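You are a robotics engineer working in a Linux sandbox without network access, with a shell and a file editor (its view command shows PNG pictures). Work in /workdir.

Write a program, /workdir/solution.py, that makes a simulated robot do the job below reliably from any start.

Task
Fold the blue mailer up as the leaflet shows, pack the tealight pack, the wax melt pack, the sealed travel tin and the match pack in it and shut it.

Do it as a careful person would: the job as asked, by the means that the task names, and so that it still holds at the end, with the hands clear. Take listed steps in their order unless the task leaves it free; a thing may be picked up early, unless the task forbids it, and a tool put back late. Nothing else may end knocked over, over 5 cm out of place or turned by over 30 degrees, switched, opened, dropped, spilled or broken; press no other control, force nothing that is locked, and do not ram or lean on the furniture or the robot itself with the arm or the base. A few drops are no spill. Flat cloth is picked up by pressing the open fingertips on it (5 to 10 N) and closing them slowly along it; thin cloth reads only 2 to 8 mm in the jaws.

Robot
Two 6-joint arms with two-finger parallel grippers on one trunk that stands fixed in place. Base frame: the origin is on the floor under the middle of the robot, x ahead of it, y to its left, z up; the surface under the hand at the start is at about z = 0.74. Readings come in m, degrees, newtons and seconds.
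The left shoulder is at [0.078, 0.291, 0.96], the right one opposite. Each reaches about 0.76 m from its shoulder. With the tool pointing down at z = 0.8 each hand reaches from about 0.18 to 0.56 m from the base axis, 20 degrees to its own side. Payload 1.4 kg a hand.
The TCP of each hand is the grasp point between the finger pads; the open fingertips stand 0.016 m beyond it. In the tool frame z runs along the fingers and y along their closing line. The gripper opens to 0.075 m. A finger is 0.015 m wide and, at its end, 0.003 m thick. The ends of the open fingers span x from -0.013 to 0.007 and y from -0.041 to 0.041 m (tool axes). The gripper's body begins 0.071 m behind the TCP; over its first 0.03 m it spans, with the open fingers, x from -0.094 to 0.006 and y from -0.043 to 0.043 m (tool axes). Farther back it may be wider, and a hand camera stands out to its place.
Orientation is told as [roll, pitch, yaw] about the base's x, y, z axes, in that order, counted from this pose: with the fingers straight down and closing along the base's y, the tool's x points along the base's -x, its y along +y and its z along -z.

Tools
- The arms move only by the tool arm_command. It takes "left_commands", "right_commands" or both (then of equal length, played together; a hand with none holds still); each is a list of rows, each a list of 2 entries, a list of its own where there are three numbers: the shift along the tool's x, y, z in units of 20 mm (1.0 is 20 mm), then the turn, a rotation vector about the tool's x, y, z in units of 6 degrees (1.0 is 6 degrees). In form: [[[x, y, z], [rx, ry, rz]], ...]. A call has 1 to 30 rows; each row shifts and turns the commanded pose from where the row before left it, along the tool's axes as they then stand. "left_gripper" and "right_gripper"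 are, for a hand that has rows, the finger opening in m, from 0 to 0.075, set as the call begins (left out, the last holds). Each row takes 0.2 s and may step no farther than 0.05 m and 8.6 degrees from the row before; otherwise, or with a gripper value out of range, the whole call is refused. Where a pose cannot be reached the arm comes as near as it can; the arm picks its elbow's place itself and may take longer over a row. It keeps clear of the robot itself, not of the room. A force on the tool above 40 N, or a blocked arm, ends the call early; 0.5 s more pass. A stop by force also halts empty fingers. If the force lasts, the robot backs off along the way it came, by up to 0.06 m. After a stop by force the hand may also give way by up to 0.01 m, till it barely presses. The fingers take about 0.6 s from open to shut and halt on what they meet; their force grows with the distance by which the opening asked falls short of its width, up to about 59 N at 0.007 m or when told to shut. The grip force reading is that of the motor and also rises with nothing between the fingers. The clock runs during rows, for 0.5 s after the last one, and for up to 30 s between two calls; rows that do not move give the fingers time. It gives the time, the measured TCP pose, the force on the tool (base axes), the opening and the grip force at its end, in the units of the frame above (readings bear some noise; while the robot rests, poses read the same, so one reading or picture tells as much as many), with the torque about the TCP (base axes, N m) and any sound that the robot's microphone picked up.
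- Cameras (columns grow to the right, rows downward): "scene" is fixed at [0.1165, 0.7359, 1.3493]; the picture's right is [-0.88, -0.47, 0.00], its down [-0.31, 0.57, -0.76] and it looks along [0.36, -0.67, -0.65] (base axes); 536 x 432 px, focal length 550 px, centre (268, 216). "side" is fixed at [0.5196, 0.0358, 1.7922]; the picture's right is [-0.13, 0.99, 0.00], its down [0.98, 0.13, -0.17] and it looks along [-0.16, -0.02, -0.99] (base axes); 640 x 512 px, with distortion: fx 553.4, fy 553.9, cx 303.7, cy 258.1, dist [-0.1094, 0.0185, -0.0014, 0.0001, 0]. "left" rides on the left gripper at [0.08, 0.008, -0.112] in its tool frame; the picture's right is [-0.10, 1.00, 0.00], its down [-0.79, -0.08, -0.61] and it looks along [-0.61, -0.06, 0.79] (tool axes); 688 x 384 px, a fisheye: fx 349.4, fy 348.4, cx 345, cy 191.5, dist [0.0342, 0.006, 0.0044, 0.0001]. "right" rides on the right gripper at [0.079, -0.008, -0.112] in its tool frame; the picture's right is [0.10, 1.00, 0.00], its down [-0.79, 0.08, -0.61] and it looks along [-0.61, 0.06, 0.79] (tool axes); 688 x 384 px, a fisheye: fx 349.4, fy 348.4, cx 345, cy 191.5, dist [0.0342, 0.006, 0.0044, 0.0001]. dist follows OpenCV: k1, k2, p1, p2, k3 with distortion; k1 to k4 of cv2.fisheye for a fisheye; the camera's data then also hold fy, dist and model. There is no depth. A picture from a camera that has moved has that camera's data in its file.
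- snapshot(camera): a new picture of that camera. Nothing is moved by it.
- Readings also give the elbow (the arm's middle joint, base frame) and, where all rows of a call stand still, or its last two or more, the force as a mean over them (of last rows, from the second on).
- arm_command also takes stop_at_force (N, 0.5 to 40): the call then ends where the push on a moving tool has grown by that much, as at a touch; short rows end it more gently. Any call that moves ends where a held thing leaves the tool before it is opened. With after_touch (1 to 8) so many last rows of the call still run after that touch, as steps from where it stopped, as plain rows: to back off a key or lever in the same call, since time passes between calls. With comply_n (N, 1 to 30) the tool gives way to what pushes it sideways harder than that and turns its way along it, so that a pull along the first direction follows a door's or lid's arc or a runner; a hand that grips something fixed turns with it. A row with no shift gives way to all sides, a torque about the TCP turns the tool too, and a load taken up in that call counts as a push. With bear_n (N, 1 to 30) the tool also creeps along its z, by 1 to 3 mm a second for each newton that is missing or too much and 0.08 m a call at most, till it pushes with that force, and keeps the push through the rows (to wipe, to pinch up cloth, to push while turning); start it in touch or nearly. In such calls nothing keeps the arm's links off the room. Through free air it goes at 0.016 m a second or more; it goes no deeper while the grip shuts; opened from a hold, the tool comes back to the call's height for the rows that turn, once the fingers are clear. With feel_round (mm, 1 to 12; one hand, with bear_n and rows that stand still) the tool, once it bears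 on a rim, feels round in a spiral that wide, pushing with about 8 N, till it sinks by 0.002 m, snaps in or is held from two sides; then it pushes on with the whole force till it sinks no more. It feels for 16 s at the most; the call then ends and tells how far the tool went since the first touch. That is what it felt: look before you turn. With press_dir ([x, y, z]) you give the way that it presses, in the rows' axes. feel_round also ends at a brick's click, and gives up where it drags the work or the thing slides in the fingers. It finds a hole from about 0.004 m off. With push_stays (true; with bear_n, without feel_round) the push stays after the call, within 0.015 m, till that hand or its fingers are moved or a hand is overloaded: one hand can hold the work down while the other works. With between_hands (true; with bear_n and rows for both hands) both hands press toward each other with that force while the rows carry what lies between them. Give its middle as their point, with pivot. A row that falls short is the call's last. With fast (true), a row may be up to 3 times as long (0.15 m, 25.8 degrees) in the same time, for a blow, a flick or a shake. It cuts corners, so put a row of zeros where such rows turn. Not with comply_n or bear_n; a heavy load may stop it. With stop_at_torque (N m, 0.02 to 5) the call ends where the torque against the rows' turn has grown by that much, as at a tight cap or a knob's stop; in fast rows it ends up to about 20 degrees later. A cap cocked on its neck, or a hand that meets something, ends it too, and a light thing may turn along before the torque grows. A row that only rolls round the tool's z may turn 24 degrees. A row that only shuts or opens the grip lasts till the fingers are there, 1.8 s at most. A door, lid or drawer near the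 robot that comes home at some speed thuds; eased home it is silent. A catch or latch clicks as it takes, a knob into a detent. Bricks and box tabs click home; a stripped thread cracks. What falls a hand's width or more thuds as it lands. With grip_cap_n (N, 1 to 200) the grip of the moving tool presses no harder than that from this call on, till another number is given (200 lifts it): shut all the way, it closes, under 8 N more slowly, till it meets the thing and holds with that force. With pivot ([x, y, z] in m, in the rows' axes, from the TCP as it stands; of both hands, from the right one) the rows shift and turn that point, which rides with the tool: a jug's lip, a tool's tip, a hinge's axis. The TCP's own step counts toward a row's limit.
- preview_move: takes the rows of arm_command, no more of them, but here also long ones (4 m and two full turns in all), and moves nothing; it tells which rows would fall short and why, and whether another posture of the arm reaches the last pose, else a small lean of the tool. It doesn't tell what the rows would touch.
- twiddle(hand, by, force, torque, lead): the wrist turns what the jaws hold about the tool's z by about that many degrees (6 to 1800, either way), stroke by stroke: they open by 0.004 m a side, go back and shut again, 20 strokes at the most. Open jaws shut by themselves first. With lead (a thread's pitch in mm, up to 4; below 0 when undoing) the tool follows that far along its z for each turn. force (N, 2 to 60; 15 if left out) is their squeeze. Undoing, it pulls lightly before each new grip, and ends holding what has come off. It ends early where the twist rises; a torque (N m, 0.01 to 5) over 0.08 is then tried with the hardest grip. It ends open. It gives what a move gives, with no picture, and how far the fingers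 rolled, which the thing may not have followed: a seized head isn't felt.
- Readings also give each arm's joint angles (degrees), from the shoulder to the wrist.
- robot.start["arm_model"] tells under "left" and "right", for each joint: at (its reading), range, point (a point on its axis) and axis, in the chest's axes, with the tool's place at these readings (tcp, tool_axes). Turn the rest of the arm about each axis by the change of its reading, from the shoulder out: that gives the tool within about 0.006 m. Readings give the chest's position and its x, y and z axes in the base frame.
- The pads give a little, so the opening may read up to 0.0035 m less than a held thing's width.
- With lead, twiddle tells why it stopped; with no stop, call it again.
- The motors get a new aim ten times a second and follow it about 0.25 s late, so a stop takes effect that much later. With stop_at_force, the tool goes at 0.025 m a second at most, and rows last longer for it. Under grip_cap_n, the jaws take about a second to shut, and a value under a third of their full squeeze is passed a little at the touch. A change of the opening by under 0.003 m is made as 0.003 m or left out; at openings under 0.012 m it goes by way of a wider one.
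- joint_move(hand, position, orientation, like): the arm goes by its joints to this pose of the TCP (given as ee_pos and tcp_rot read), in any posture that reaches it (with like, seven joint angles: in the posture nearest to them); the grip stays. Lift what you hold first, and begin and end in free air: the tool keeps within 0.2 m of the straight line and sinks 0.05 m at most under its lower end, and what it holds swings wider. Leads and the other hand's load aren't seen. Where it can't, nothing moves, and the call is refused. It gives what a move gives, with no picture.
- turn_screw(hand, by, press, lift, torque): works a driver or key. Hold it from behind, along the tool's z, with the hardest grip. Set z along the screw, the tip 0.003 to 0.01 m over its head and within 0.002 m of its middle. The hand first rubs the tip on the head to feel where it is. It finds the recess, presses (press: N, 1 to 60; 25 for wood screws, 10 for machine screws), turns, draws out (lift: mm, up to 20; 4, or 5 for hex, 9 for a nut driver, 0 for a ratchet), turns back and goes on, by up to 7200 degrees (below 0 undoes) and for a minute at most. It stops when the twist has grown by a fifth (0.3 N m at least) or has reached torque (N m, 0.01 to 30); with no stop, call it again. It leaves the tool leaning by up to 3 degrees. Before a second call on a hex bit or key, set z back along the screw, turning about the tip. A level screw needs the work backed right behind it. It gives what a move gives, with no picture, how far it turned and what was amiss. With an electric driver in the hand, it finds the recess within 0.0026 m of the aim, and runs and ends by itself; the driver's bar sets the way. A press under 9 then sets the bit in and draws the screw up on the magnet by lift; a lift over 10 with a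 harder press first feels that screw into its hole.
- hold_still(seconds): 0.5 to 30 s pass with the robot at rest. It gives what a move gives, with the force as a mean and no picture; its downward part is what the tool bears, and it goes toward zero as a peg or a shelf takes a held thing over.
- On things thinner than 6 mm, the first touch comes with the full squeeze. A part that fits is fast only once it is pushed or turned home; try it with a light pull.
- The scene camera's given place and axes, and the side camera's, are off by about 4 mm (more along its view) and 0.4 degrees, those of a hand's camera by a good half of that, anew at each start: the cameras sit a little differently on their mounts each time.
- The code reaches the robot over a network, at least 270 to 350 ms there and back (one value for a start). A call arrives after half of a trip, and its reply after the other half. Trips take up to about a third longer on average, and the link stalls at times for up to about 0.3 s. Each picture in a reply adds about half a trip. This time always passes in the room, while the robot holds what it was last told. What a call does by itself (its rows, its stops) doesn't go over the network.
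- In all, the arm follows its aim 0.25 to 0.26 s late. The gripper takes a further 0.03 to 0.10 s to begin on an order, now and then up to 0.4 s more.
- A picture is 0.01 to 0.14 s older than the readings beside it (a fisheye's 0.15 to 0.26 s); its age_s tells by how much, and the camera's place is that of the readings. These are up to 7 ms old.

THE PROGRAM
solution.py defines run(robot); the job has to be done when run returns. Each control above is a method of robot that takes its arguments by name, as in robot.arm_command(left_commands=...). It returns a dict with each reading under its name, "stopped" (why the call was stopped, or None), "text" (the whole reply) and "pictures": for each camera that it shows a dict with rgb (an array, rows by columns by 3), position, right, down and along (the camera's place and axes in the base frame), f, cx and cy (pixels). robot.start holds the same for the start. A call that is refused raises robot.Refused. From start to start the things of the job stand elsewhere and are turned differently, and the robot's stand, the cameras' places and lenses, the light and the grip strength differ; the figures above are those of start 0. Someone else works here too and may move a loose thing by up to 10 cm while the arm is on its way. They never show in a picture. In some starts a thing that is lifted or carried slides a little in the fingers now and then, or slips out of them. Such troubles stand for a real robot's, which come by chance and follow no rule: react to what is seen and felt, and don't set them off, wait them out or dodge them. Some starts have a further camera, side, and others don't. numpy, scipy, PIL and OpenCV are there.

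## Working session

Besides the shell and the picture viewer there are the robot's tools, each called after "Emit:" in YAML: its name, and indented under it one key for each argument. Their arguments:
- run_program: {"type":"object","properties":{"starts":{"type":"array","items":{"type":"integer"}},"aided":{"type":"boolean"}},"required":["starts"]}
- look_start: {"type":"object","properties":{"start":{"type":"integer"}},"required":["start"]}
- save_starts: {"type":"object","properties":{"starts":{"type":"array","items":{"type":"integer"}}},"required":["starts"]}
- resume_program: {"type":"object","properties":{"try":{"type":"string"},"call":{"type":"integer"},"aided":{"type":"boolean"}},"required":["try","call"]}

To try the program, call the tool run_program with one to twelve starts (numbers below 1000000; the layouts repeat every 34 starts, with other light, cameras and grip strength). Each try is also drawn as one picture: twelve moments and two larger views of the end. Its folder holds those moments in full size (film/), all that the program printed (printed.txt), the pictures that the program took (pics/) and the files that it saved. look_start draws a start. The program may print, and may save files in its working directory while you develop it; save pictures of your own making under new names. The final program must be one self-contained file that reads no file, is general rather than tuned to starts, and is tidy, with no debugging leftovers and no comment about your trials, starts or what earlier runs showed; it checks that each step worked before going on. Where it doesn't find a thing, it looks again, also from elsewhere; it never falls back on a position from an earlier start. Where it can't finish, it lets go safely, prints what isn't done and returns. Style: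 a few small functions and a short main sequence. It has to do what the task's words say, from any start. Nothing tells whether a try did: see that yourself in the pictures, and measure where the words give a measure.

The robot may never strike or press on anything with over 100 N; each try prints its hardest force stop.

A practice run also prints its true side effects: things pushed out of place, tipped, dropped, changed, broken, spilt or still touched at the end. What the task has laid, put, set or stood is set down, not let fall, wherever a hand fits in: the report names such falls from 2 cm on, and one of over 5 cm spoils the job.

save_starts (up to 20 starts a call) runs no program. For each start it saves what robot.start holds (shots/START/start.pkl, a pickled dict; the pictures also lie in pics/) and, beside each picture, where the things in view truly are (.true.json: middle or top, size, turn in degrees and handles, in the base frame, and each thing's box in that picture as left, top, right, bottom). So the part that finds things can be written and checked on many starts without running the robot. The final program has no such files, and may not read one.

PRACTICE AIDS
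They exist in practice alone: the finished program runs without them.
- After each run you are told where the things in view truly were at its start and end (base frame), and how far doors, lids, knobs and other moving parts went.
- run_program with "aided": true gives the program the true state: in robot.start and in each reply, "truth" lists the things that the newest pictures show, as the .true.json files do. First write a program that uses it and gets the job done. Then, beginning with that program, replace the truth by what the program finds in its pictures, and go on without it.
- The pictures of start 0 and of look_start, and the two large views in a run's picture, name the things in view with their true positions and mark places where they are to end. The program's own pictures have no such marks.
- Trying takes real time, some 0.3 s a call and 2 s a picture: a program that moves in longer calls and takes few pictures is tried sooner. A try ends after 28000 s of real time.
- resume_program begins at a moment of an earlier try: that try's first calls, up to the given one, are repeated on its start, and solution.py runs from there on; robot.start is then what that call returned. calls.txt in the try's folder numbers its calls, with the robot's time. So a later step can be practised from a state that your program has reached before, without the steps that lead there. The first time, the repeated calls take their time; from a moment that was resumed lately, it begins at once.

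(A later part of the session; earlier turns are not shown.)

```bash
cd /workdir; cat src/rig.py src/fold.py
```

```text
from base import *
from blank import *
from see import *

TABLE = 0.74
SPRING = np.array([80, 80, 80, 10, 10, 10.0])
FLEX = np.array([0.31, 0.07, 0.03, 0.04, 0.1, 0.11])
APEX = np.array([[0.007, -0.0385, 0.0133], [0.007, 0.0385, 0.0133]])
NAME = {'L': 'left', 'R': 'right'}
FOLDS = list(PANELS)[1:]


class Belief:
    """A Gaussian over the arms' and cameras' errors, the mailer's place and its fold angles."""
    ARM = [0.05] * 6 + [0.004] * 3 + [0.008] * 3
    CAMERA = [0.004, 0.004, 0.007] + [0.007] * 3
    PARTS = dict(left=ARM, right=ARM, scene=CAMERA, side=CAMERA, jitter=[0.0006] * 3 + [0.002] * 3,
                 place=[0.02, 0.02, 0.1], **{name: [0.05] for name in FOLDS})

    def __init__(self):
        ends = np.cumsum([len(v) for v in self.PARTS.values()])
        self.index = {k: np.arange(e - len(v), e) for (k, v), e in zip(self.PARTS.items(), ends)}
        self.x = np.zeros(ends[-1])
        self.cov = np.diag(np.concatenate(list(self.PARTS.values())) ** 2)

    def get(self, name, x=None):
        return (self.x if x is None else x)[self.index[name]]

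    def reset(self, name, value, spread):
        i = self.index[name]
        self.x[i], self.cov[i], self.cov[:, i] = value, 0, 0
        self.cov[i, i] = np.square(spread)

    def loosen(self, name, spread):
        i = self.index[name]
        self.cov[i, i] += np.square(spread)

    def place(self, x=None):
        p = self.get('place', x)
        return pose([p[0], p[1], TABLE], turn([0, 0, 1], np.degrees(p[2])))

    def angles(self, x=None):
        return {name: float(self.get(name, x)[0]) for name in FOLDS}

    def frames(self, x=None):
        return frames_of(self.place(x), self.angles(x))

    def update(self, views, reaches):
        """Fits the belief to the edges in the views: (camera, function from the state to the posed picture)."""
        self.reset('jitter', 0, self.PARTS['jitter'])
        sigma = np.sqrt(np.diag(self.cov))
        parts = {camera for camera, _ in views} | {'jitter', 'place'} | {f for f in FOLDS if sigma[self.index[f]] > 0.1}
        active = np.concatenate([self.index[k] for k in parts])
        prior, x = np.linalg.inv(self.cov / np.outer(sigma, sigma)), self.x.copy()
        for reach in reaches:
            frames = self.frames(x)
            found = [(view, find_edges(view(x), frames, reach)) for _, view in views]
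            found = [(view, e) for view, e in found if e]
            if not found:
                return 0

            def misfit(x):
                frames = self.frames(x)
                return np.concatenate([edge_misfit(view(x), frames, e) for view, e in found])
            r0, x0 = misfit(x), x.copy()
            J = np.zeros((len(r0), len(x)))
            for i in active:
                J[:, i] = (misfit(x + np.eye(len(x))[i] * sigma[i] * 0.01) - r0) * 100
            for scale in np.geomspace(reach / 2, max(0.5, reach / 8), 8):
                r = r0 + J @ ((x - x0) / sigma)
                w = 0.25 / (1 + (r / scale) ** 2) ** 2 / max(1, scale) ** 2
                H = J.T @ (J * w[:, None]) + prior
                x = x - sigma * np.linalg.solve(H, J.T @ (w * r) + prior @ ((x - self.x) / sigma))
        self.x, self.cov = x, np.linalg.inv(H) * np.outer(sigma, sigma)
        self.found = found
        return int((abs(misfit(x)) < 1.2).sum())


class Hand:
    """One arm: turns true poses and forces into commands, and readings into true poses and forces."""

    def __init__(self, rig, side):
        start = rig.robot.start
        self.rig, self.name = rig, NAME[side]
        self.kin = Kin(start['arm_model'][self.name], np.array(start['chest position']))
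        self.cmd = self.read()
        self.mount = np.linalg.inv(self.cmd) @ camera_pose(start['pictures'][self.name])
        self.shift = np.zeros(3)

    def reading(self, key):
        return self.rig.last[self.name + '_' + key]

    def read(self):
        return pose(self.reading('ee_pos'), rpy(*self.reading('tcp_rot')))

    def solve(self, T):
        return self.kin.ik(T, np.radians(self.reading('joint angles'))[[0, 1, 3, 4, 5, 6]])[0]

    def bent(self, read):
        q = self.solve(read)
        return q + FLEX * (q - self.solve(self.cmd))

    def corrected(self, q, x=None):
        e = self.rig.belief.get(self.name, x)
        T = self.kin.fk(q + e[:6])[0]
        return pose(T[:3, 3] + e[6:9], cv2.Rodrigues(e[9:])[0] @ T[:3, :3])

    def true(self):
        return self.corrected(self.bent(self.read()))

    def command(self, T, force=(0, 0, 0), point=None):
        """The command under which the tool stands at T while it pushes with force at point."""
        e = self.rig.belief.get(self.name)
        q = self.solve(pose(T[:3, 3] - e[6:9], cv2.Rodrigues(-e[9:])[0] @ T[:3, :3]))
        lever = T[:3, :3] @ [0, 0, 0.015] if point is None else point - T[:3, 3]
        torque = self.kin.jac(q)[1].T @ np.r_[force, np.cross(lever, force)]
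        sprung = torque / SPRING
        sprung /= max(1, np.degrees(abs(sprung).max()) / 13)
        return self.kin.fk(q - e[:6] + (1 + FLEX) * sprung)[0]

    def push(self):
        """The force that the fingertips exert, from how far the joints are sprung."""
        q = self.solve(self.read())
        T, J = self.kin.jac(q)
        A = J[:3].T + np.cross(J[3:].T, T[:3, :3] @ [0, 0, 0.015])
        return np.linalg.lstsq(A / SPRING[:, None], self.solve(self.cmd) - q, rcond=None)[0]

    def view(self, pic):
        q = self.bent(camera_pose(pic) @ np.linalg.inv(self.mount))
        belief, mount = self.rig.belief, pose(-self.shift) @ self.mount
        return lambda x: posed(pic, self.corrected(q, x) @ twist(belief.get('jitter', x)) @ mount)

    def tip_shift(self, pic):
        """Where the open fingertips stand in the hand camera's picture, as a shift of the tool."""
        pic = posed(pic, self.mount)
        tips = [find_tip(pic, uv) for uv in project(pic, APEX)]
        if any(t is None for t in tips):
            return None
        fit = least_squares(lambda m: (project(pic, APEX + m / 1000) - tips).ravel(), np.zeros(3))
        return fit.x / 1000 if abs(fit.fun).max() < 1.5 else None


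class Rig:
    def __init__(self, robot):
        self.robot, self.last, self.belief = robot, robot.start, Belief()
        self.hands = {side: Hand(self, side) for side in 'LR'}

    def send(self, paths, step=0.02, deg=6.0, grip=None, wait=0, **options):
        """Plays the commanded poses of both hands together; False if the robot stopped short."""
        grip = grip or {}
        paths = {h: [self.hands[h].cmd] + paths.get(h, []) for h in {*paths, *grip}}
        n = max(2, *map(len, paths.values()))
        paths = {h: p + p[-1:] * (n - len(p)) for h, p in paths.items()}
        ways = {h: p[:1] for h, p in paths.items()}
        for i in range(1, n):
            gaps = [apart(p[i - 1], p[i]) for p in paths.values()]
            k = max(1, *(int(np.ceil(max(d / step, a / deg) - 1e-6)) for d, a in gaps))
            for h, p in paths.items():
                ways[h] += [blend(p[i - 1], p[i], (j + 1) / k) for j in range(k)]
        ways = {h: w + w[-1:] * wait for h, w in ways.items()}
        for first in range(0, max(map(len, ways.values())) - 1, 30):
            call = dict(options)
            for h, way in ways.items():
                way = way[first:first + 31]
                steps = [np.linalg.inv(A) @ B for A, B in zip(way, way[1:])]
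                call[NAME[h] + '_commands'] = [[(D[:3, 3] / 0.02).tolist(), (np.degrees(rotvec(D[:3, :3])) / 6).tolist()] for D in steps]
                if h in grip:
                    call[NAME[h] + '_gripper'] = float(grip[h])
                self.hands[h].cmd = way[-1]
            self.last = self.robot.arm_command(**call)
            odd = [l for l in self.last['text'].split('\n') if 'reach' in l or 'sound' in l or 'heard' in l]
            if odd or self.last['stopped']:
                print('  !!', self.last['clock'], self.last['stopped'], odd)
            if self.last['stopped']:
                for h in ways:
                    self.hands[h].cmd = self.hands[h].read()
                return False
        return True

    def move(self, **options):
        """Moves the hands (L=, R=) through true poses; a tuple adds the force to push with there."""
        paths = {h: options.pop(h) for h in 'LR' if h in options}
        paths = {h: p if isinstance(p, list) else [p] for h, p in paths.items()}
        return self.send({h: [self.hands[h].command(*(a if isinstance(a, tuple) else (a,))) for a in p] for h, p in paths.items()}, **options)

    def view(self, camera):
        reply = self.robot.snapshot(camera=camera)
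        self.truth = reply.get('truth')
        pic = self.pic = reply['pictures'][camera]
        for hand in self.hands.values():
            if hand.name == camera:
                return camera, hand.view(pic)
        return camera, lambda x: posed(pic, camera_pose(pic) @ twist(self.belief.get(camera, x)))
from rig import *

X, Y, Z = np.eye(3)
SIGN = {'L': -1, 'R': 1}
OTHER = {'L': 'R', 'R': 'L'}
TIP = np.array([0.001, 0.0, 0.0153])


def aim(spin=0, out=0, back=0):
    """A hand's axes in the mailer's frame: fingers down and closing along x, camera in front;
    then spun about z, and its body leant toward +y (back) and +x (out)."""
    return turn(Y, out) @ turn(X, -back) @ turn(Z, spin) @ np.array([[0, -1, 0], [-1, 0, 0], [0, 0, -1.0]])


class Arc:
    """The way of a fingertip that rides at a point of a panel while a crease turns."""

    def __init__(self, job, crease, point, axes, panel=None, pad=0, **bent):
        self.job, self.crease, self.point, self.axes, self.pad = job, crease, point, axes, pad
        self.panel, self.bent = panel or crease, bent
        self.centre = (self.at(0) + self.at(180)) / 2
        self.radius = np.linalg.norm(self.at(0) - self.centre)

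    def at(self, angle):
        return self.job.on_panel(self.panel, self.point, **self.bent, **{self.crease: angle})

    def outward(self, angle):
        return (self.at(angle) - self.centre) / self.radius

    def spot(self, angle, across=0.0, along=0.0, shift=(0, 0, 0)):
        force = across * self.outward(angle + 90) - along * self.outward(angle)
        axes = self.axes(angle) if callable(self.axes) else self.axes
        return self.job.spot(self.at(angle) + shift, axes, self.pad, force)

    def felt(self, near):
        """The angle at which the fingertip stands, and how hard it turns the panel."""
        tip, force = self.job.feel(self.job.worker, self.pad)
        d = tip - self.centre
        angle = near + np.degrees(np.arctan2(d @ self.outward(near + 90), d @ self.outward(near)))
        return angle, force @ self.outward(angle + 90)


class Job:
    """Two-handed work in the mailer's frame (mm), which may be mirrored in x."""

    def __init__(self, rig):
        self.rig, self.belief, self.holding = rig, rig.belief, None
        self.sides('R')

    def sides(self, worker, mirror=None):
        self.worker, self.helper, self.mirror = worker, OTHER[worker], mirror or SIGN[worker]

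    def frame(self):
        return self.belief.place() @ np.diag([self.mirror, 1, 1, 1])

    def name(self, panel):
        """The panel's full name; of a pair, the one on the +x side."""
        return panel if panel in PANELS else panel + 'LR'[self.mirror > 0]

    def angle(self, panel):
        return self.belief.angles()[self.name(panel)]

    def expect(self, spread=3.0, **angles):
        for panel, angle in angles.items():
            self.belief.reset(self.name(panel), angle, spread)

    def on_panel(self, panel, point, **bent):
        angles = {**self.belief.angles(), **{self.name(k): v for k, v in bent.items()}}
        flip = np.array([self.mirror, 1, 1])
        return flip * apply(panel_poses(angles)[self.name(panel)], flip * point / 1000) * 1000

    def spot(self, point, axes, pad=0, force=(0, 0, 0)):
        """Pose, force and contact point of a hand whose fingertip is at point; pad is the tip's offset along the closing line."""
        M = self.frame()
        P, R = apply(M, np.divide(point, 1000)), M[:3, :3] @ axes @ np.diag([1, self.mirror, 1])
        return pose(P - R @ (TIP + self.mirror * pad / 1000 * Y), R), M[:3, :3] @ force, P

    def feel(self, side, pad=0):
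        """A fingertip's place and push."""
        hand, back = self.rig.hands[side], np.linalg.inv(self.frame())
        return apply(back @ hand.true(), TIP + self.mirror * pad / 1000 * Y) * 1000, back[:3, :3] @ hand.push()

    def help(self, spots, grip=None, **options):
        return self.rig.move(**{self.helper: spots}, grip=None if grip is None else {self.helper: grip / 1000}, **options)

    def work(self, spots, grip=None, **options):
        """Moves the working hand, while a holding hand takes up half of its sideways push."""
        paths = {self.worker: spots}
        if self.holding:
            T, press, P = self.holding
            paths[self.helper] = [(T, press - 0.5 * s[1] * [1, 1, 0] - np.linalg.norm(s[1]) * Z, P) for s in spots]
        return self.rig.move(**paths, grip=None if grip is None else {self.worker: grip / 1000}, **options)

    def hold(self, point, axes, press=7, above=70):
        """Pins the mailer to the table with the helping hand's closed fingertips."""
        p = np.array([*point, 4.0])
        self.help([self.spot(p + above * Z, axes)], grip=0, step=0.03, deg=8)
        self.holding = self.spot(p, axes, force=-press * Z)
        self.help([self.spot(p + 10 * Z, axes), self.spot(p, axes), self.holding], step=0.012)

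    def let_go(self, above=70):
        T, self.holding = self.holding[0], None
        self.help([T, pose(above / 1000 * Z) @ T], step=0.015)

    def sweep(self, arc, start, end, across, along=0.0, stride=20):
        """Turns a panel along an arc, pushing as hard as it proves to need. Gives the angle reached."""
        aimed = start
        for _ in range(int((end - start) / stride) + 5):
            goal = min(end, aimed + stride)
            self.work([arc.spot(a, across, along) for a in np.linspace(aimed, goal, 3)[1:]], step=0.008)
            aimed = goal
            reached, across = arc.felt(aimed)
            self.expect(**{arc.crease: reached})
            say(self, '%s %.0f>%.1f T%.1f' % (arc.crease, aimed, reached, across), arc.pad)
            if aimed == end and reached > end - 1.5:
                break
        return reached
```

```bash
cd /workdir; cat src/steps.py src/dev.py src/e1.py; cat tools/mk.sh
```

```text
from fold import *


def crack(job, arc, height, push):
    """Lifts a flat panel by a finger's friction on its edge, till the crease keeps a slight bend."""
    edge, out = arc.at(0) * (1, 1, 0), unit(arc.outward(0) * (1, 1, 0))
    job.work([job.spot(edge + 12 * out + 50 * Z, arc.axes, arc.pad)], grip=2 * abs(arc.pad), step=0.03, deg=8)
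    job.work([job.spot(edge + gap * out, arc.axes, arc.pad, -inward * out - down * Z) for gap, inward, down in ((9, 0, 0), (8, 0, 4), (0, 1, 4), (0, push, 3))], step=0.008)
    say(job, 'in', arc.pad, True)
    job.work([arc.spot(a, min(a / 20, 1) * 200 / arc.radius, push) for a in np.linspace(0, height, 6)[1:]], step=0.008, wait=1)
    say(job, 'top %.1f %.1f' % arc.felt(height), arc.pad, True)
    peek(job, 'top')
    job.work([arc.spot(height - 12, 1, push - 1), arc.spot(height - 22, 0, push / 2), arc.spot(height - 24), arc.spot(height - 24, shift=20 * out)], step=0.008)
    job.expect(**{arc.crease: height - 21})
    peek(job, 'rest')


def crack_lid(job):
    job.hold((0, 100), aim(-90, -5, -12))
    crack(job, Arc(job, 'lid', (0, 283, 1), aim(-90, 0, 14), panel='tuck', pad=14, tuck=6), 30, 7)
    job.let_go(30)


def raise_back(job):
    job.hold((0, -10), aim(-90, -5, -38), above=30)
    rod, bend = aim(-90, 0, 45), job.angle('lid')
    under = np.array([0, 268, 3.0])
    job.work([job.spot(under + shift, rod) for shift in ((0, 45, 25), (0, 25, 0), (0, 5, 0), (0, -3, 30))], grip=0, step=0.015)
    way = [(10, 'tuck', 271, 10), (30, 'tuck', 271, 15), (50, 'tuck', 268, 18), (62, 'lid', 215, 15), (72, 'lid', 160, 9), (80, 'back', 106, 0)]
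    job.work([Arc(job, 'back', (0, y, -2), aim(-90, 0, 50), panel, lid=bend + give, tuck=3).spot(a, 120 / (y - 59)) for a, panel, y, give in way], step=0.015)
    job.expect(back=80)
    peek(job, 'slid')
    arc = Arc(job, 'back', (0, 106, -2), lambda a: aim(-90, 0, np.interp(a, (100, 150), (50, 35))))
    job.sweep(arc, 80, 135, 3)
    peek(job, 'pushed')
    job.sweep(arc, 135, 150, 7)
    peek(job, 'pushed', ('scene', 'left', 'right'))
    job.work([arc.spot(a, max(0, (a - 100) / 10)) for a in (135, 120, 100, 85)] + [job.spot((0, 200, 70), rod)], step=0.015)
    job.expect(back=85, lid=-10)
    peek(job, 'rest')


def tipped(job, degrees, axes, shift=(0, 0, 0)):
    """A hand that straddles the tuck flap while the mailer is tipped about its back crease."""
    crease = np.array([0, 59.0, 0])
    point = crease + turn(X, -degrees) @ (job.on_panel('tuck', (0, 255, 1)) + shift - crease)
    return job.spot(point, turn(X, -degrees * 0.6) @ axes)


def slip_under(job, point, rod, outward, axes):
    """Tips the mailer backward, lays the working hand's closed fingers at point and lowers the mailer onto them."""
    job.help([tipped(job, 0, axes, 60 * Z)], grip=45, step=0.03, deg=8)
    job.help([tipped(job, a, axes) for a in (0, 10, 20, 30, 38)], step=0.015)
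    peek(job, 'tipped')
    job.work([job.spot(point + 45 * outward + 40 * Z, rod), job.spot(point + 25 * outward, rod), job.spot(point, rod)], grip=0, step=0.02, deg=8)
    job.help([tipped(job, a, axes) for a in (30, 20, 10, 4)] + [tipped(job, 4, axes, 60 * Z)], step=0.015)
    peek(job, 'lowered')


def raise_front(job):
    rod = aim(-90, 5, -48)
    slip_under(job, np.array([45, -104, 3.0]), rod, -Y, aim(-90, -10, 0))
    job.expect(front=17)
    job.help([job.spot((-90, -10, 250), aim(-90, -25, -10))], grip=0, step=0.03)
    job.hold((-45, 22), aim(-90, -25, -10), above=100)
    peek(job, 'held')
    arc = Arc(job, 'front', (45, -105, -2), lambda a: aim(-90, 8, np.interp(a, (100, 150), (-48, -42))))
    job.sweep(arc, 10, 130, 5, stride=30)
    peek(job, 'pushed')
    job.sweep(arc, 130, 147, 6, 2)
    peek(job, 'pushed', ('scene', 'left', 'right'))
    job.work([arc.spot(a, max(0, (a - 100) / 10)) for a in (135, 120, 100, 85)] + [job.spot((45, -140, 70), rod)], step=0.015)
    job.expect(front=85)
    peek(job, 'rest')
import pickle
LOG = []; VERBOSE = False
np.set_printoptions(precision=4, suppress=True, linewidth=200)
SHORT = {'front wall': 'front', 'back wall': 'back', 'lid': 'lid', 'tuck flap': 'tuck'}
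for _s, _n in (('L', 'left'), ('R', 'right')):
    for _k, _v in {'front ear': 'fear', 'back ear': 'bear', 'outer wall': 'outer', 'wall top': 'top', 'inner wall': 'inner', 'lid wing': 'wing'}.items():
        SHORT[_n + ' ' + _k] = _v + _s
def true_angles(truth):
    return {SHORT[t['name'][12:]]: t['now'] for t in truth or [] if t['name'][12:] in SHORT and 'now' in t}
def angles(truth):
    o = ['M%s y%s t%s' % (np.round(np.array(t['centre']) * 1000).astype(int), t['yaw'], t['tilt']) for t in truth if t['name'] == 'blue mailer']
    return ' '.join(o + ['%s=%.0f' % (k, v) for k, v in true_angles(truth).items() if abs(v) >= 1.5])
def shot(rig, cam, tag='', quiet=False):
    v = rig.view(cam)
    LOG.append(dict(tag=tag, cam=cam, pic=v[1](rig.belief.x), truth=rig.truth, true={h: H.true() for h, H in rig.hands.items()},
                    w={h: H.reading('grip_width') for h, H in rig.hands.items()}, x=rig.belief.x.copy(), cov=rig.belief.cov.copy(), clock=rig.last['clock']))
    pickle.dump(LOG[-1], open('log_%03d.pkl' % len(LOG), 'wb'))
    if rig.truth and not quiet:
        print('  #%d' % len(LOG), tag, angles(rig.truth))
    return v
def say(job, tag, pad=0, both=False):
    o = '%6.1f %-22s' % (job.rig.last['clock'], tag)
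    for h in (job.worker, job.helper)[:1 + both]:
        p, F = job.feel(h, pad if h == job.worker else 0)
        o += ' | %s %s F%s w%.1f' % (h, np.round(p, 1), np.round(F, 1), job.rig.hands[h].reading('grip_width') * 1000)
    print(o)
TIP = np.array([0.001, 0.0, 0.0153])
def truthM(truth):
    m = [t for t in truth if t['name'] == 'blue mailer'][0]
    return np.array([m['centre'][0], m['centre'][1], np.radians(m['yaw'])])
def at(M, p, R, s=0, w=0.075, F=None):
    P = apply(M, np.array(p) / 1000.)
    T = pose(P - R @ (TIP + [0, s * w / 2, 0]), R)
    return T if F is None else (T, M[:3, :3] @ np.array(F, float), P)
def save_state(rig):
    print('STATE', rig.last['clock'])
    pickle.dump(dict(x=rig.belief.x, cov=rig.belief.cov, H={h: (H.cmd, H.mount, H.shift, H.kin.__dict__) for h, H in rig.hands.items()}), open('state_%07.1f.pkl' % rig.last['clock'], 'wb'))
PARK = {'L': pose([0.28, 0.33, 0.93], rpy(0, 0, 0)), 'R': pose([0.28, -0.33, 0.93], rpy(0, 0, 0))}
def calibrate(rig):
    B = rig.belief
    B.reset('place', truthM(rig.robot.start['truth']), [0.002, 0.002, 0.01])
    rig.move(L=PARK['L'], R=PARK['R'], step=0.04, wait=1)
    print('fixed', B.update([shot(rig, c, quiet=True) for c in ('scene', 'side') if c in rig.robot.start['pictures']], (12, 6, 3, 2)))
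    c = B.place()[:3, 3]
    for h, s in (('L', 1), ('R', -1)):
        H = rig.hands[h]; vs = []; ms = []
        for dx, dy, z, lean, pitch, spin in ((0, 0.06, 0.87, 0, 0, 0), (0.06, 0.0, 0.84, 30, -15, -20), (-0.03, 0.12, 0.83, 40, 0, 20), (0.03, 0.02, 0.85, 10, -25, 60), (-0.04, 0.0, 0.86, 0, 5, 90), (0.05, 0.12, 0.82, 15, -10, 40)):
            T = pose([c[0] + dx, c[1] + s * dy, z], turn([1, 0, 0], -s * lean) @ turn([0, 1, 0], pitch) @ rpy(0, 0, -s * spin))
            if H.kin.ik(T)[1] < 5: print('skip'); continue
            rig.move(**{h: T}, step=0.03, deg=8, wait=1)
            v = shot(rig, H.name, 'cal', quiet=True)
            m = H.tip_shift(v[1](B.x))
            if m is not None:
                ms.append(m)
                if len(ms) == 1: H.shift = m; v = (v[0], H.view(rig.pic))
            before = H.true()
            n = B.update([v], (36, 24, 12, 6, 3, 2) if len(vs) < 2 else (16, 8, 4, 2)); vs.append(v)
            if VERBOSE: print(h, n, None if m is None else (m * 1000).round(1), ((H.true() - before)[:3, 3] * 1000).round(1))
        rig.move(**{h: PARK[h]}, step=0.04, deg=8)
def load_state(robot, path):
    S = pickle.load(open(path, 'rb'))
    rig = Rig.__new__(Rig); rig.robot, rig.last, rig.belief = robot, robot.start, Belief()
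    rig.belief.x, rig.belief.cov = S['x'], S['cov']; rig.hands = {}
    for h, (cmd, mount, shift, kin) in S['H'].items():
        H = rig.hands[h] = Hand.__new__(Hand); H.rig, H.name, H.cmd, H.mount, H.shift = rig, NAME[h], cmd, mount, shift
        H.kin = Kin.__new__(Kin); H.kin.__dict__.update(kin)
    return rig
def begin(robot, path=None):
    if path and robot.start['clock'] > 1: return load_state(robot, path)
    rig = Rig(robot); calibrate(rig); save_state(rig); return rig

def peek(job, tag, cams=('scene',)):
    """dev: take the fold angles and place from the truth"""
    for c in cams: shot(job.rig, c, tag, quiet=c != cams[0])
    A = {}
    for l in LOG[-len(cams):]: A.update(true_angles(l['truth']))
    for k, v in A.items(): job.belief.reset(k, v, 0.05)
    return A
def run(robot):
    rig = begin(robot, '/workdir/runs/025_start14/state_00099.9.pkl'); job = Job(rig); job.sides('L', 1)
    job.holding = job.spot((0, -10, 4), aim(-90, -5, -38), force=-10 * Z)
    job.let_go(30); job.help([job.spot((30, -190, 70), aim(-90, 0, -40))], step=0.03)
    job.work([job.spot((0, 200, 250), aim(-90, -10, 10))], step=0.03, deg=8)
    job.sides('R', 1)
    raise_front(job); save_state(rig)
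#!/bin/bash
# usage: mk.sh file...  -> concatenates src/base blank see rig + given files into solution.py
cd /workdir; : > solution.py; for f in base blank see rig "$@"; do grep -v '^from [a-z0-9_]* import \*' src/$f.py >> solution.py; echo >> solution.py; done; python3 -m py_compile solution.py
```

```bash
cd /workdir; cat tools/dry.py; cat /tmp/d.py; cat /tmp/s.py; cat src/see.py
```

```text
"""Dry run of step functions: ideal arms, prints clearances per move."""
import sys; sys.path.insert(0,'/workdir/tools')
from model import *
import fold, inspect
from fold import *
SHOW=[]
def commanded(h,sp):
    T,F,P=sp; K=KIN[h]; q,m=K.ik(T); tau=K.jac(q)[1].T@np.r_[F,np.cross(P-T[:3,3],F)]; s=tau/SPRING
    return K.fk(q+(1+FLEX)*s/max(1,np.degrees(abs(s).max())/13))[0], np.degrees(abs(s).max())
def bodygap(P):
    v=np.vstack([v for n,v in P if n not in('upper','fore')]); a,b=v[:,0]-.16,v[:,2]-.875
    return round(1000*np.where((a>0)|(b>0),np.hypot(np.maximum(a,0),np.maximum(b,0)),np.maximum(a,b)).min())
class DryHand:
    def __init__(s,h,T): s.h=h; s.kin=KIN[h]; s.sp=(T,np.zeros(3),T[:3,3]); s.w=0.075; s.name=NAME[h]
    def true(s): return s.sp[0]
    def push(s): return s.sp[1]
    def reading(s,k): return s.w
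class Dry:
    def __init__(s,x,y,yaw,**ang):
        s.belief=Belief(); s.belief.reset('place',[x,y,np.radians(yaw)],0.001); s.last={'clock':0,'stopped':None,'text':''}; s.on=True; s.n=0; s.draw=set(); s.views=((0,35),(90,5),(0,89))
        for k,v in ang.items(): s.belief.reset(k,v,1)
        s.hands={'L':DryHand('L',pose([0.28,0.33,0.93],rpy(0,0,0))),'R':DryHand('R',pose([0.28,-0.33,0.93],rpy(0,0,0)))}; s.carry=None
    def mailer(s):
        M=s.belief.place() if s.carry is None else s.hands[s.carry[0]].true()@s.carry[1]
        return mailer_parts(M,s.belief.angles())
    def move(s,grip=None,**o):
        paths={h:o[h] if isinstance(o[h],list) else [o[h]] for h in 'LR' if h in o}
        paths={h:[a if isinstance(a,tuple) else (a,np.zeros(3),a[:3,3]) for a in p] for h,p in paths.items()}
        for h,w in (grip or {}).items(): s.hands[h].w=w
        s.n+=1; worst={}
        def note(k,v,tag=''):
            if k not in worst or v<worst[k][0]: worst[k]=(v,tag)
        for i in range(max([len(p) for p in paths.values()]+[0])):
            A={h:s.hands[h].sp for h in 'LR'}; B={h:paths[h][min(i,len(paths[h])-1)] if h in paths else A[h] for h in 'LR'}
            g=[apart(A[h][0],B[h][0]) for h in 'LR']; k=int(max(1,*[np.ceil(max(d/0.03,a/20)) for d,a in g]))
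            for j in range(k):
                t=(j+1)/k
                for h in 'LR': s.hands[h].sp=(blend(A[h][0],B[h][0],t),A[h][1]*(1-t)+B[h][1]*t,A[h][2]*(1-t)+B[h][2]*t)
                if not s.on: continue
                G=s.mailer(); P={};C={}
                for h in 'LR':
                    H=s.hands[h]; P[h],q,m=arm_parts(h,H.sp[0],H.w); C[h]=P[h]
                    if np.abs(H.sp[1]).max()>0:
                        c,sprung=commanded(h,H.sp); C[h],q,m2=arm_parts(h,c,H.w); m=min(m,m2); note(h+' spring',-round(sprung))
                    if h in paths:
                        note(h+' ik',round(m),'@%d'%i); note(h+' body',bodygap(C[h])); note(h+' low',*lowest(P[h]))
                    for d,a,b in clearance(P[h],G,0.012):
                        if h in paths: note(h+' '+b+(':f' if a[:2] in('f+','f-') else ':'+a),d,'@%d'%i)
                for nm,Q in (('LR',P),('cmdLR',C)):
                    for d,a,b in clearance(Q["L"],Q["R"],0.05)[:1]: note(nm,d,a+'/'+b+'@%d'%i)
        lim={'ik':15,'body':30,'low':28,'spring':-9}
        fr=[f for f in inspect.stack()[1:] if f.function not in('work','help','hold','let_go','sweep')][0]
        o=' '.join('%s=%s%s'%(k,v,t and '('+t+')') for k,(v,t) in sorted(worst.items()) if v<lim.get(k[2:],99))
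        if s.on: print('%2d %s:%d'%(s.n,fr.function,fr.lineno),o)
        if s.n in s.draw: s.show()
        if -s.n in s.draw: s.show(True)
        return True
    def show(s,cmd=False):
        G=[(s.mailer(),(230,150,70))]+[(arm_parts(h,commanded(h,s.hands[h].sp)[0] if cmd else s.hands[h].sp[0],s.hands[h].w)[0],c) for h,c in (('L',(90,200,90)),('R',(90,90,230)))]
        SHOW.extend(render(G,v,s.belief.place()[:3,3]+[0,0,0.1],1100) for v in s.views)
def load(*names):
    g=dict(vars(fold)); nop=lambda *a,**k:None
    fold.say=nop
    for n in names:
        src=''.join('\n' if l.startswith('from ') and l.strip().endswith('*') else l for l in open('/workdir/src/%s.py'%n))
        exec(compile(src,n,'exec'),g)
    g.update(say=nop,peek=nop,shot=nop,save_state=nop,look=nop); return g
def out(cols=3,sc=0.8):
    if SHOW: mont(SHOW,cols,'/workdir/view/a.png',sc)
import itertools
def grid(**kw): return [dict(zip(kw,v)) for v in itertools.product(*kw.values())]
def margins(job,hands,ang,touch,cache=None):
    """hands: {side:(spot,w_mm)}, touch: {side: panels the fingers may touch}"""
    A={**job.belief.angles(),**{job.name(k):v for k,v in ang.items()}}; G=mailer_parts(job.belief.place(),A); P={}; o={}
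    for h,(sp,w) in hands.items():
        P[h],q,m=arm_parts(h,sp[0],w/1000); o['ik']=min(o.get('ik',99),round(m)); o['body']=min(o.get('body',99),bodygap(P[h])); o['low']=min(o.get('low',99),lowest(P[h])[0])
        if m<0: return o
        t=[job.name(k) for k in touch.get(h,())]
        if h in touch:
            c=[(d,a,b) for d,a,b in clearance(P[h],G,0.025) if not(a[:2] in('f+','f-') and b in t)]
            if c and c[0][0]<o.get('card',99): o['card']=c[0][0]; o['_c']=c[0][1]+'/'+c[0][2]
    if len(P)==2:
        c=clearance(P['L'],P['R'],0.05)
        if c: o['LR']=c[0][0]; o['_lr']=c[0][1]+'/'+c[0][2]
    return o
W=dict(ik=1.3,body=1,low=0.9,card=2,LR=0.8)
def search(job,cands,states,n=6,cost=lambda c:0):
    """states(c) -> list of (hands, angles, touch)"""
    res=[]
    for c in cands:
        worst={}; floor=sorted([r[0] for r in res]+[-99]*n)[-n]
        for hands,ang,touch in states(c):
            m=margins(job,hands,ang,touch)
            for k,v in m.items():
                if k[0]!='_' and v<worst.get(k,99):
                    worst[k]=v
                    if k=='card': worst['_c']=m['_c']
                    if k=='LR': worst['_lr']=m['_lr']
            s=min([40]+[W[k]*v for k,v in worst.items() if k[0]!='_'])-cost(c)
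            if s<floor: break
        res.append((s,c,worst))
    for s,c,w in sorted(res,key=lambda r:-r[0])[:n]: print('  %.0f'%s,str(c).replace("'",''),str(w).replace("'",''))
import sys; sys.path.insert(0,'/workdir/tools')
from dry import *
g=load('steps'); rig=Dry(0.435,-0.082,2,back=86,lid=-5,bearL=-16,bearR=-16); job=Job(rig); job.sides('R',1); rig.draw={7,-12}
rig.on=False; job.help([job.spot((0, 200, 250), aim(-90, -10, 10))]); rig.on=True; rig.n=0
g['raise_front'](job); out()
import sys; sys.path.insert(0,'/workdir/tools')
from dry import *
for xc,yc,yaw in ((0.43,-0.06,0),(0.43,0,-45),(0.46,0,-60),(0.50,0,-90)):
    rig=Dry(xc,yc,yaw,back=86,lid=-5,bearL=-16,bearR=-16); job=Job(rig); job.sides('R',1)
    print('== ',xc,yaw)
    def wk(c,a): return Arc(job,'front',(c['wx'],-105,-2),aim(c['ws'],c['wo'],c['wb'])).spot(a)
    print('under')
    search(job,grid(x=(45,),s=(-120,-90,-60,60,90,120),o=(0,15,30),b=(-45,)),lambda c:[({'R':(job.spot((c['x'],y,4),aim(c['s'],c['o'],c['b'])),0)},dict(front=20),{'R':('front','fear')}) for y in(-135,-104)],n=3,cost=lambda c:(c['b']+50)*.4)
    print('holder')
    search(job,grid(x=(-40,),y=(15,25),s=(-120,-90,-60,60,90,120),o=(-10,-25,-40),b=(0,-10,-20),wx=(45,),ws=(-90 if yaw>-50 else 90,),wo=(10,),wb=(-40,)),lambda c:[({'L':(job.spot((c['x'],c['y'],3),aim(c['s'],c['o'],c['b'])),0),'R':(wk(c,a),0)},dict(front=a,fearL=e,fearR=e),{'L':('base',)}) for a,e in((150,-34),(110,0))],n=4,cost=lambda c:-c['o']*.1)
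from base import *
from blank import *

SLOTS = [[(sx * 84, sy * 18.5), (sx * 84, sy * 43.5), (sx * 89, sy * 43.5), (sx * 89, sy * 18.5)][::sx * sy] for sx in (-1, 1) for sy in (-1, 1)]


def edge_samples(spacing=4.0):
    """Points along every panel's outline: panel number, point, direction of the edge."""
    rows = []
    for k, (name, panel) in enumerate(PANELS.items()):
        for outline in [panel[3]] + (SLOTS if name == 'base' else []):
            for a, b in zip(np.array(outline, float), np.roll(outline, -1, 0)):
                n = int(np.linalg.norm(b - a) / spacing)
                rows += [[k, *(a + (b - a) * (i + 0.5) / n) / 1000, CARD / 2, *unit(b - a), 0] for i in range(n)]
    rows = np.array(rows)
    return rows[:, 0].astype(int), rows[:, 1:4], rows[:, 4:]


def panel_masks():
    masks = np.zeros((len(PANELS), 900, 900), np.uint8)
    for mask, (name, panel) in zip(masks, PANELS.items()):
        for outline, value in [(panel[3], 1)] + [(s, 0) for s in SLOTS if name == 'base']:
            cv2.fillPoly(mask, [np.int32((np.array(outline) + (225, 140)) * 32)], value, shift=4)
    return masks


EDGE_PANEL, EDGE_POINT, EDGE_ALONG = edge_samples()
MASKS = panel_masks()


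def cast(frames, origin, rays):
    """For rays from origin: the number of the first panel met (-1: none) and how far along the ray it is."""
    first, depth = np.full(len(rays), -1), np.full(len(rays), np.inf)
    for k, T in enumerate(frames):
        o, d = T[:3, :3].T @ (origin - T[:3, 3]), rays @ T[:3, :3]
        t = (CARD / 2 - o[2]) / (d[:, 2] + 1e-12)
        cell = np.clip((o[:2] + t[:, None] * d[:, :2] + (0.225, 0.14)) * 2000 + 0.5, 0, 899).astype(int)
        hit = (t > 0) & (t < depth) & (MASKS[k, cell[:, 1], cell[:, 0]] > 0)
        first[hit], depth[hit] = k, t[hit]
    return first, depth


def frames_of(M, angles):
    return np.array([M @ T for T in panel_poses(angles).values()])


def camera_pose(pic):
    return pose(pic['position'], Rot.from_matrix(np.array([pic['right'], pic['down'], pic['along']]).T).as_matrix())


def posed(pic, C):
    return dict(pic, position=C[:3, 3], right=C[:3, 0], down=C[:3, 1], along=C[:3, 2])


def sample(image, uv):
    uv = uv.astype(np.float32)
    return cv2.remap(image, uv[..., 0], uv[..., 1], cv2.INTER_LINEAR, borderMode=cv2.BORDER_REPLICATE)


def blueness(rgb):
    rgb = rgb.astype(np.float32)
    return (rgb[..., 2] - rgb[..., 0]) / (rgb[..., 2] + rgb[..., 0] + 12)


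def find_edges(pic, frames, reach):
    """Seeks the blank's visible outline in a picture, up to reach pixels from where the model puts it."""
    F, eye = frames[EDGE_PANEL], np.asarray(pic['position'])
    R = F[:, :3, :3]
    P = np.einsum('nij,nj->ni', R, EDGE_POINT) + F[:, :3, 3]
    along, normal = np.einsum('nij,nj->ni', R, EDGE_ALONG), R[:, :, 2]
    out = np.cross(P - eye, along)
    out *= (np.sign(np.sum(out * np.cross(along, normal), 1)) / (np.linalg.norm(out, axis=1) + 1e-12))[:, None]
    face = np.sign(np.sum(out * normal, 1))[:, None] * CARD / 2
    own, near = cast(frames, eye, P - 0.0012 * out - eye)
    behind, _ = cast(frames, eye, P + 0.002 * out - eye)
    P = P + face * normal
    uv = project(pic, P)
    t = project(pic, P + 0.001 * along) - uv
    n = np.c_[t[:, 1], -t[:, 0]] / (np.linalg.norm(t, axis=1, keepdims=True) + 1e-9)
    n *= np.sign(np.sum(n * (project(pic, P + 0.001 * out) - uv), 1))[:, None]
    h, w = pic['rgb'].shape[:2]
    ok = (own == EDGE_PANEL) & (behind < 0) & (uv > 3).all(1) & (uv < (w - 4, h - 4)).all(1) & ((P - eye) @ pic['along'] > 0.02)
    if ok.sum() < 5:
        return None
    i = np.flatnonzero(ok)
    s = np.arange(-reach - 3, reach + 3.1, 0.5)
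    side = np.c_[n[i, 1], -n[i, 0]][:, None]
    line = uv[i, None] + s[None, :, None] * n[i, None]
    rgb = sum(sample(pic['rgb'], line + d * side).astype(np.float32) for d in (-1, 0, 1)) / 3
    blue, red = blueness(rgb), rgb[..., 0]
    fall = (blue[:, 2:-10] - blue[:, 10:-2]) * (blue[:, :-12] > 0.06) * (blue[:, 12:] < -0.03) * (red[:, 12:] > 50)
    j = np.argmax(fall * np.exp(-0.25 * (s[6:-6] / reach) ** 2), 1)
    rows = np.arange(len(i))[:, None]
    window = (rgb[..., 0] - 0.5 * rgb[..., 2])[rows, j[:, None] + np.arange(13)]
    low, high = window[:, :6].min(1, keepdims=True), window[:, 7:].max(1, keepdims=True)
    rise = np.clip((window - low) / (high - low + 1e-6), 0, 1)
    rise[np.arange(13) < np.argmin(window[:, :6], 1)[:, None]] = 0
    rise[np.arange(13) > 7 + np.argmax(window[:, 7:], 1)[:, None]] = 1
    offset = s[6 + j] + 3.25 - 0.5 * rise.sum(1)
    good = fall[rows[:, 0], j] > 0.12
    i, offset = i[good], offset[good]
    return dict(panel=EDGE_PANEL[i], point=EDGE_POINT[i] + face[i] * [0, 0, 1], uv=uv[i] + offset[:, None] * n[i], normal=n[i], sought=int(ok.sum()))


def edge_misfit(pic, frames, e):
    F = frames[e['panel']]
    P = np.einsum('nij,nj->ni', F[:, :3, :3], e['point']) + F[:, :3, 3]
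    return np.sum((project(pic, P) - e['uv']) * e['normal'], 1)


def twist(x):
    return pose(x[:3], cv2.Rodrigues(x[3:6])[0])


def fit_edges(model, spread, reaches, x=None):
    """Robust fit of the parameters x (prior: zero +- spread); model(x) gives the pictures and the panels' frames."""
    spread = np.asarray(spread, float)
    x = np.zeros(len(spread)) if x is None else x.copy()
    for reach in reaches:
        pics, frames = model(x)
        edges = [find_edges(p, frames, reach) for p in pics]

        def misfit(x):
            pics, frames = model(x)
            return np.concatenate([edge_misfit(p, frames, e) for p, e in zip(pics, edges) if e] + [[]])
        r0, x0 = misfit(x), x.copy()
        J = np.array([(misfit(x + d) - r0) / 1e-3 for d in np.diag(spread * 1e-3)]).T
        for scale in np.geomspace(reach / 2, max(0.5, reach / 8), 8):
            r = r0 + J @ ((x - x0) / spread)
            w = 0.25 / (1 + (r / scale) ** 2) ** 2 / max(1, scale) ** 2
            H = J.T @ (J * w[:, None]) + np.eye(len(x))
            x = x - spread * np.linalg.solve(H, J.T @ (w * r) + x / spread)
    r = misfit(x)
    return x, dict(cov=np.linalg.inv(H) * np.outer(spread, spread), r=r, edges=edges, good=int((abs(r) < 1.2).sum()))


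def find_tip(pic, guess):
    """The pixel of the dark fingertip's apex near guess, or None."""
    u, v = np.int32(guess) - (24, 22)
    light = cv2.resize(pic['rgb'][v:v + 50, u:u + 48].max(2).astype(np.float32), None, fx=4, fy=4, interpolation=cv2.INTER_CUBIC)
    finger, ground = np.percentile(light[150:], 15), np.median(light[:30])
    if ground < 1.5 * finger + 10:
        return None
    _, labels = cv2.connectedComponents(np.uint8(light < (finger + ground) / 2))
    rows, cols = np.nonzero(labels == np.argmax(np.bincount(labels[-1], minlength=2)[1:]) + 1)
    if len(rows) < 800 or rows.min() < 8:
        return None
    top = rows < rows.min() + 10
    return np.array([u + (cols[top].mean() + 0.5) / 4 - 0.5, v + rows.min() / 4 - 0.5])
```

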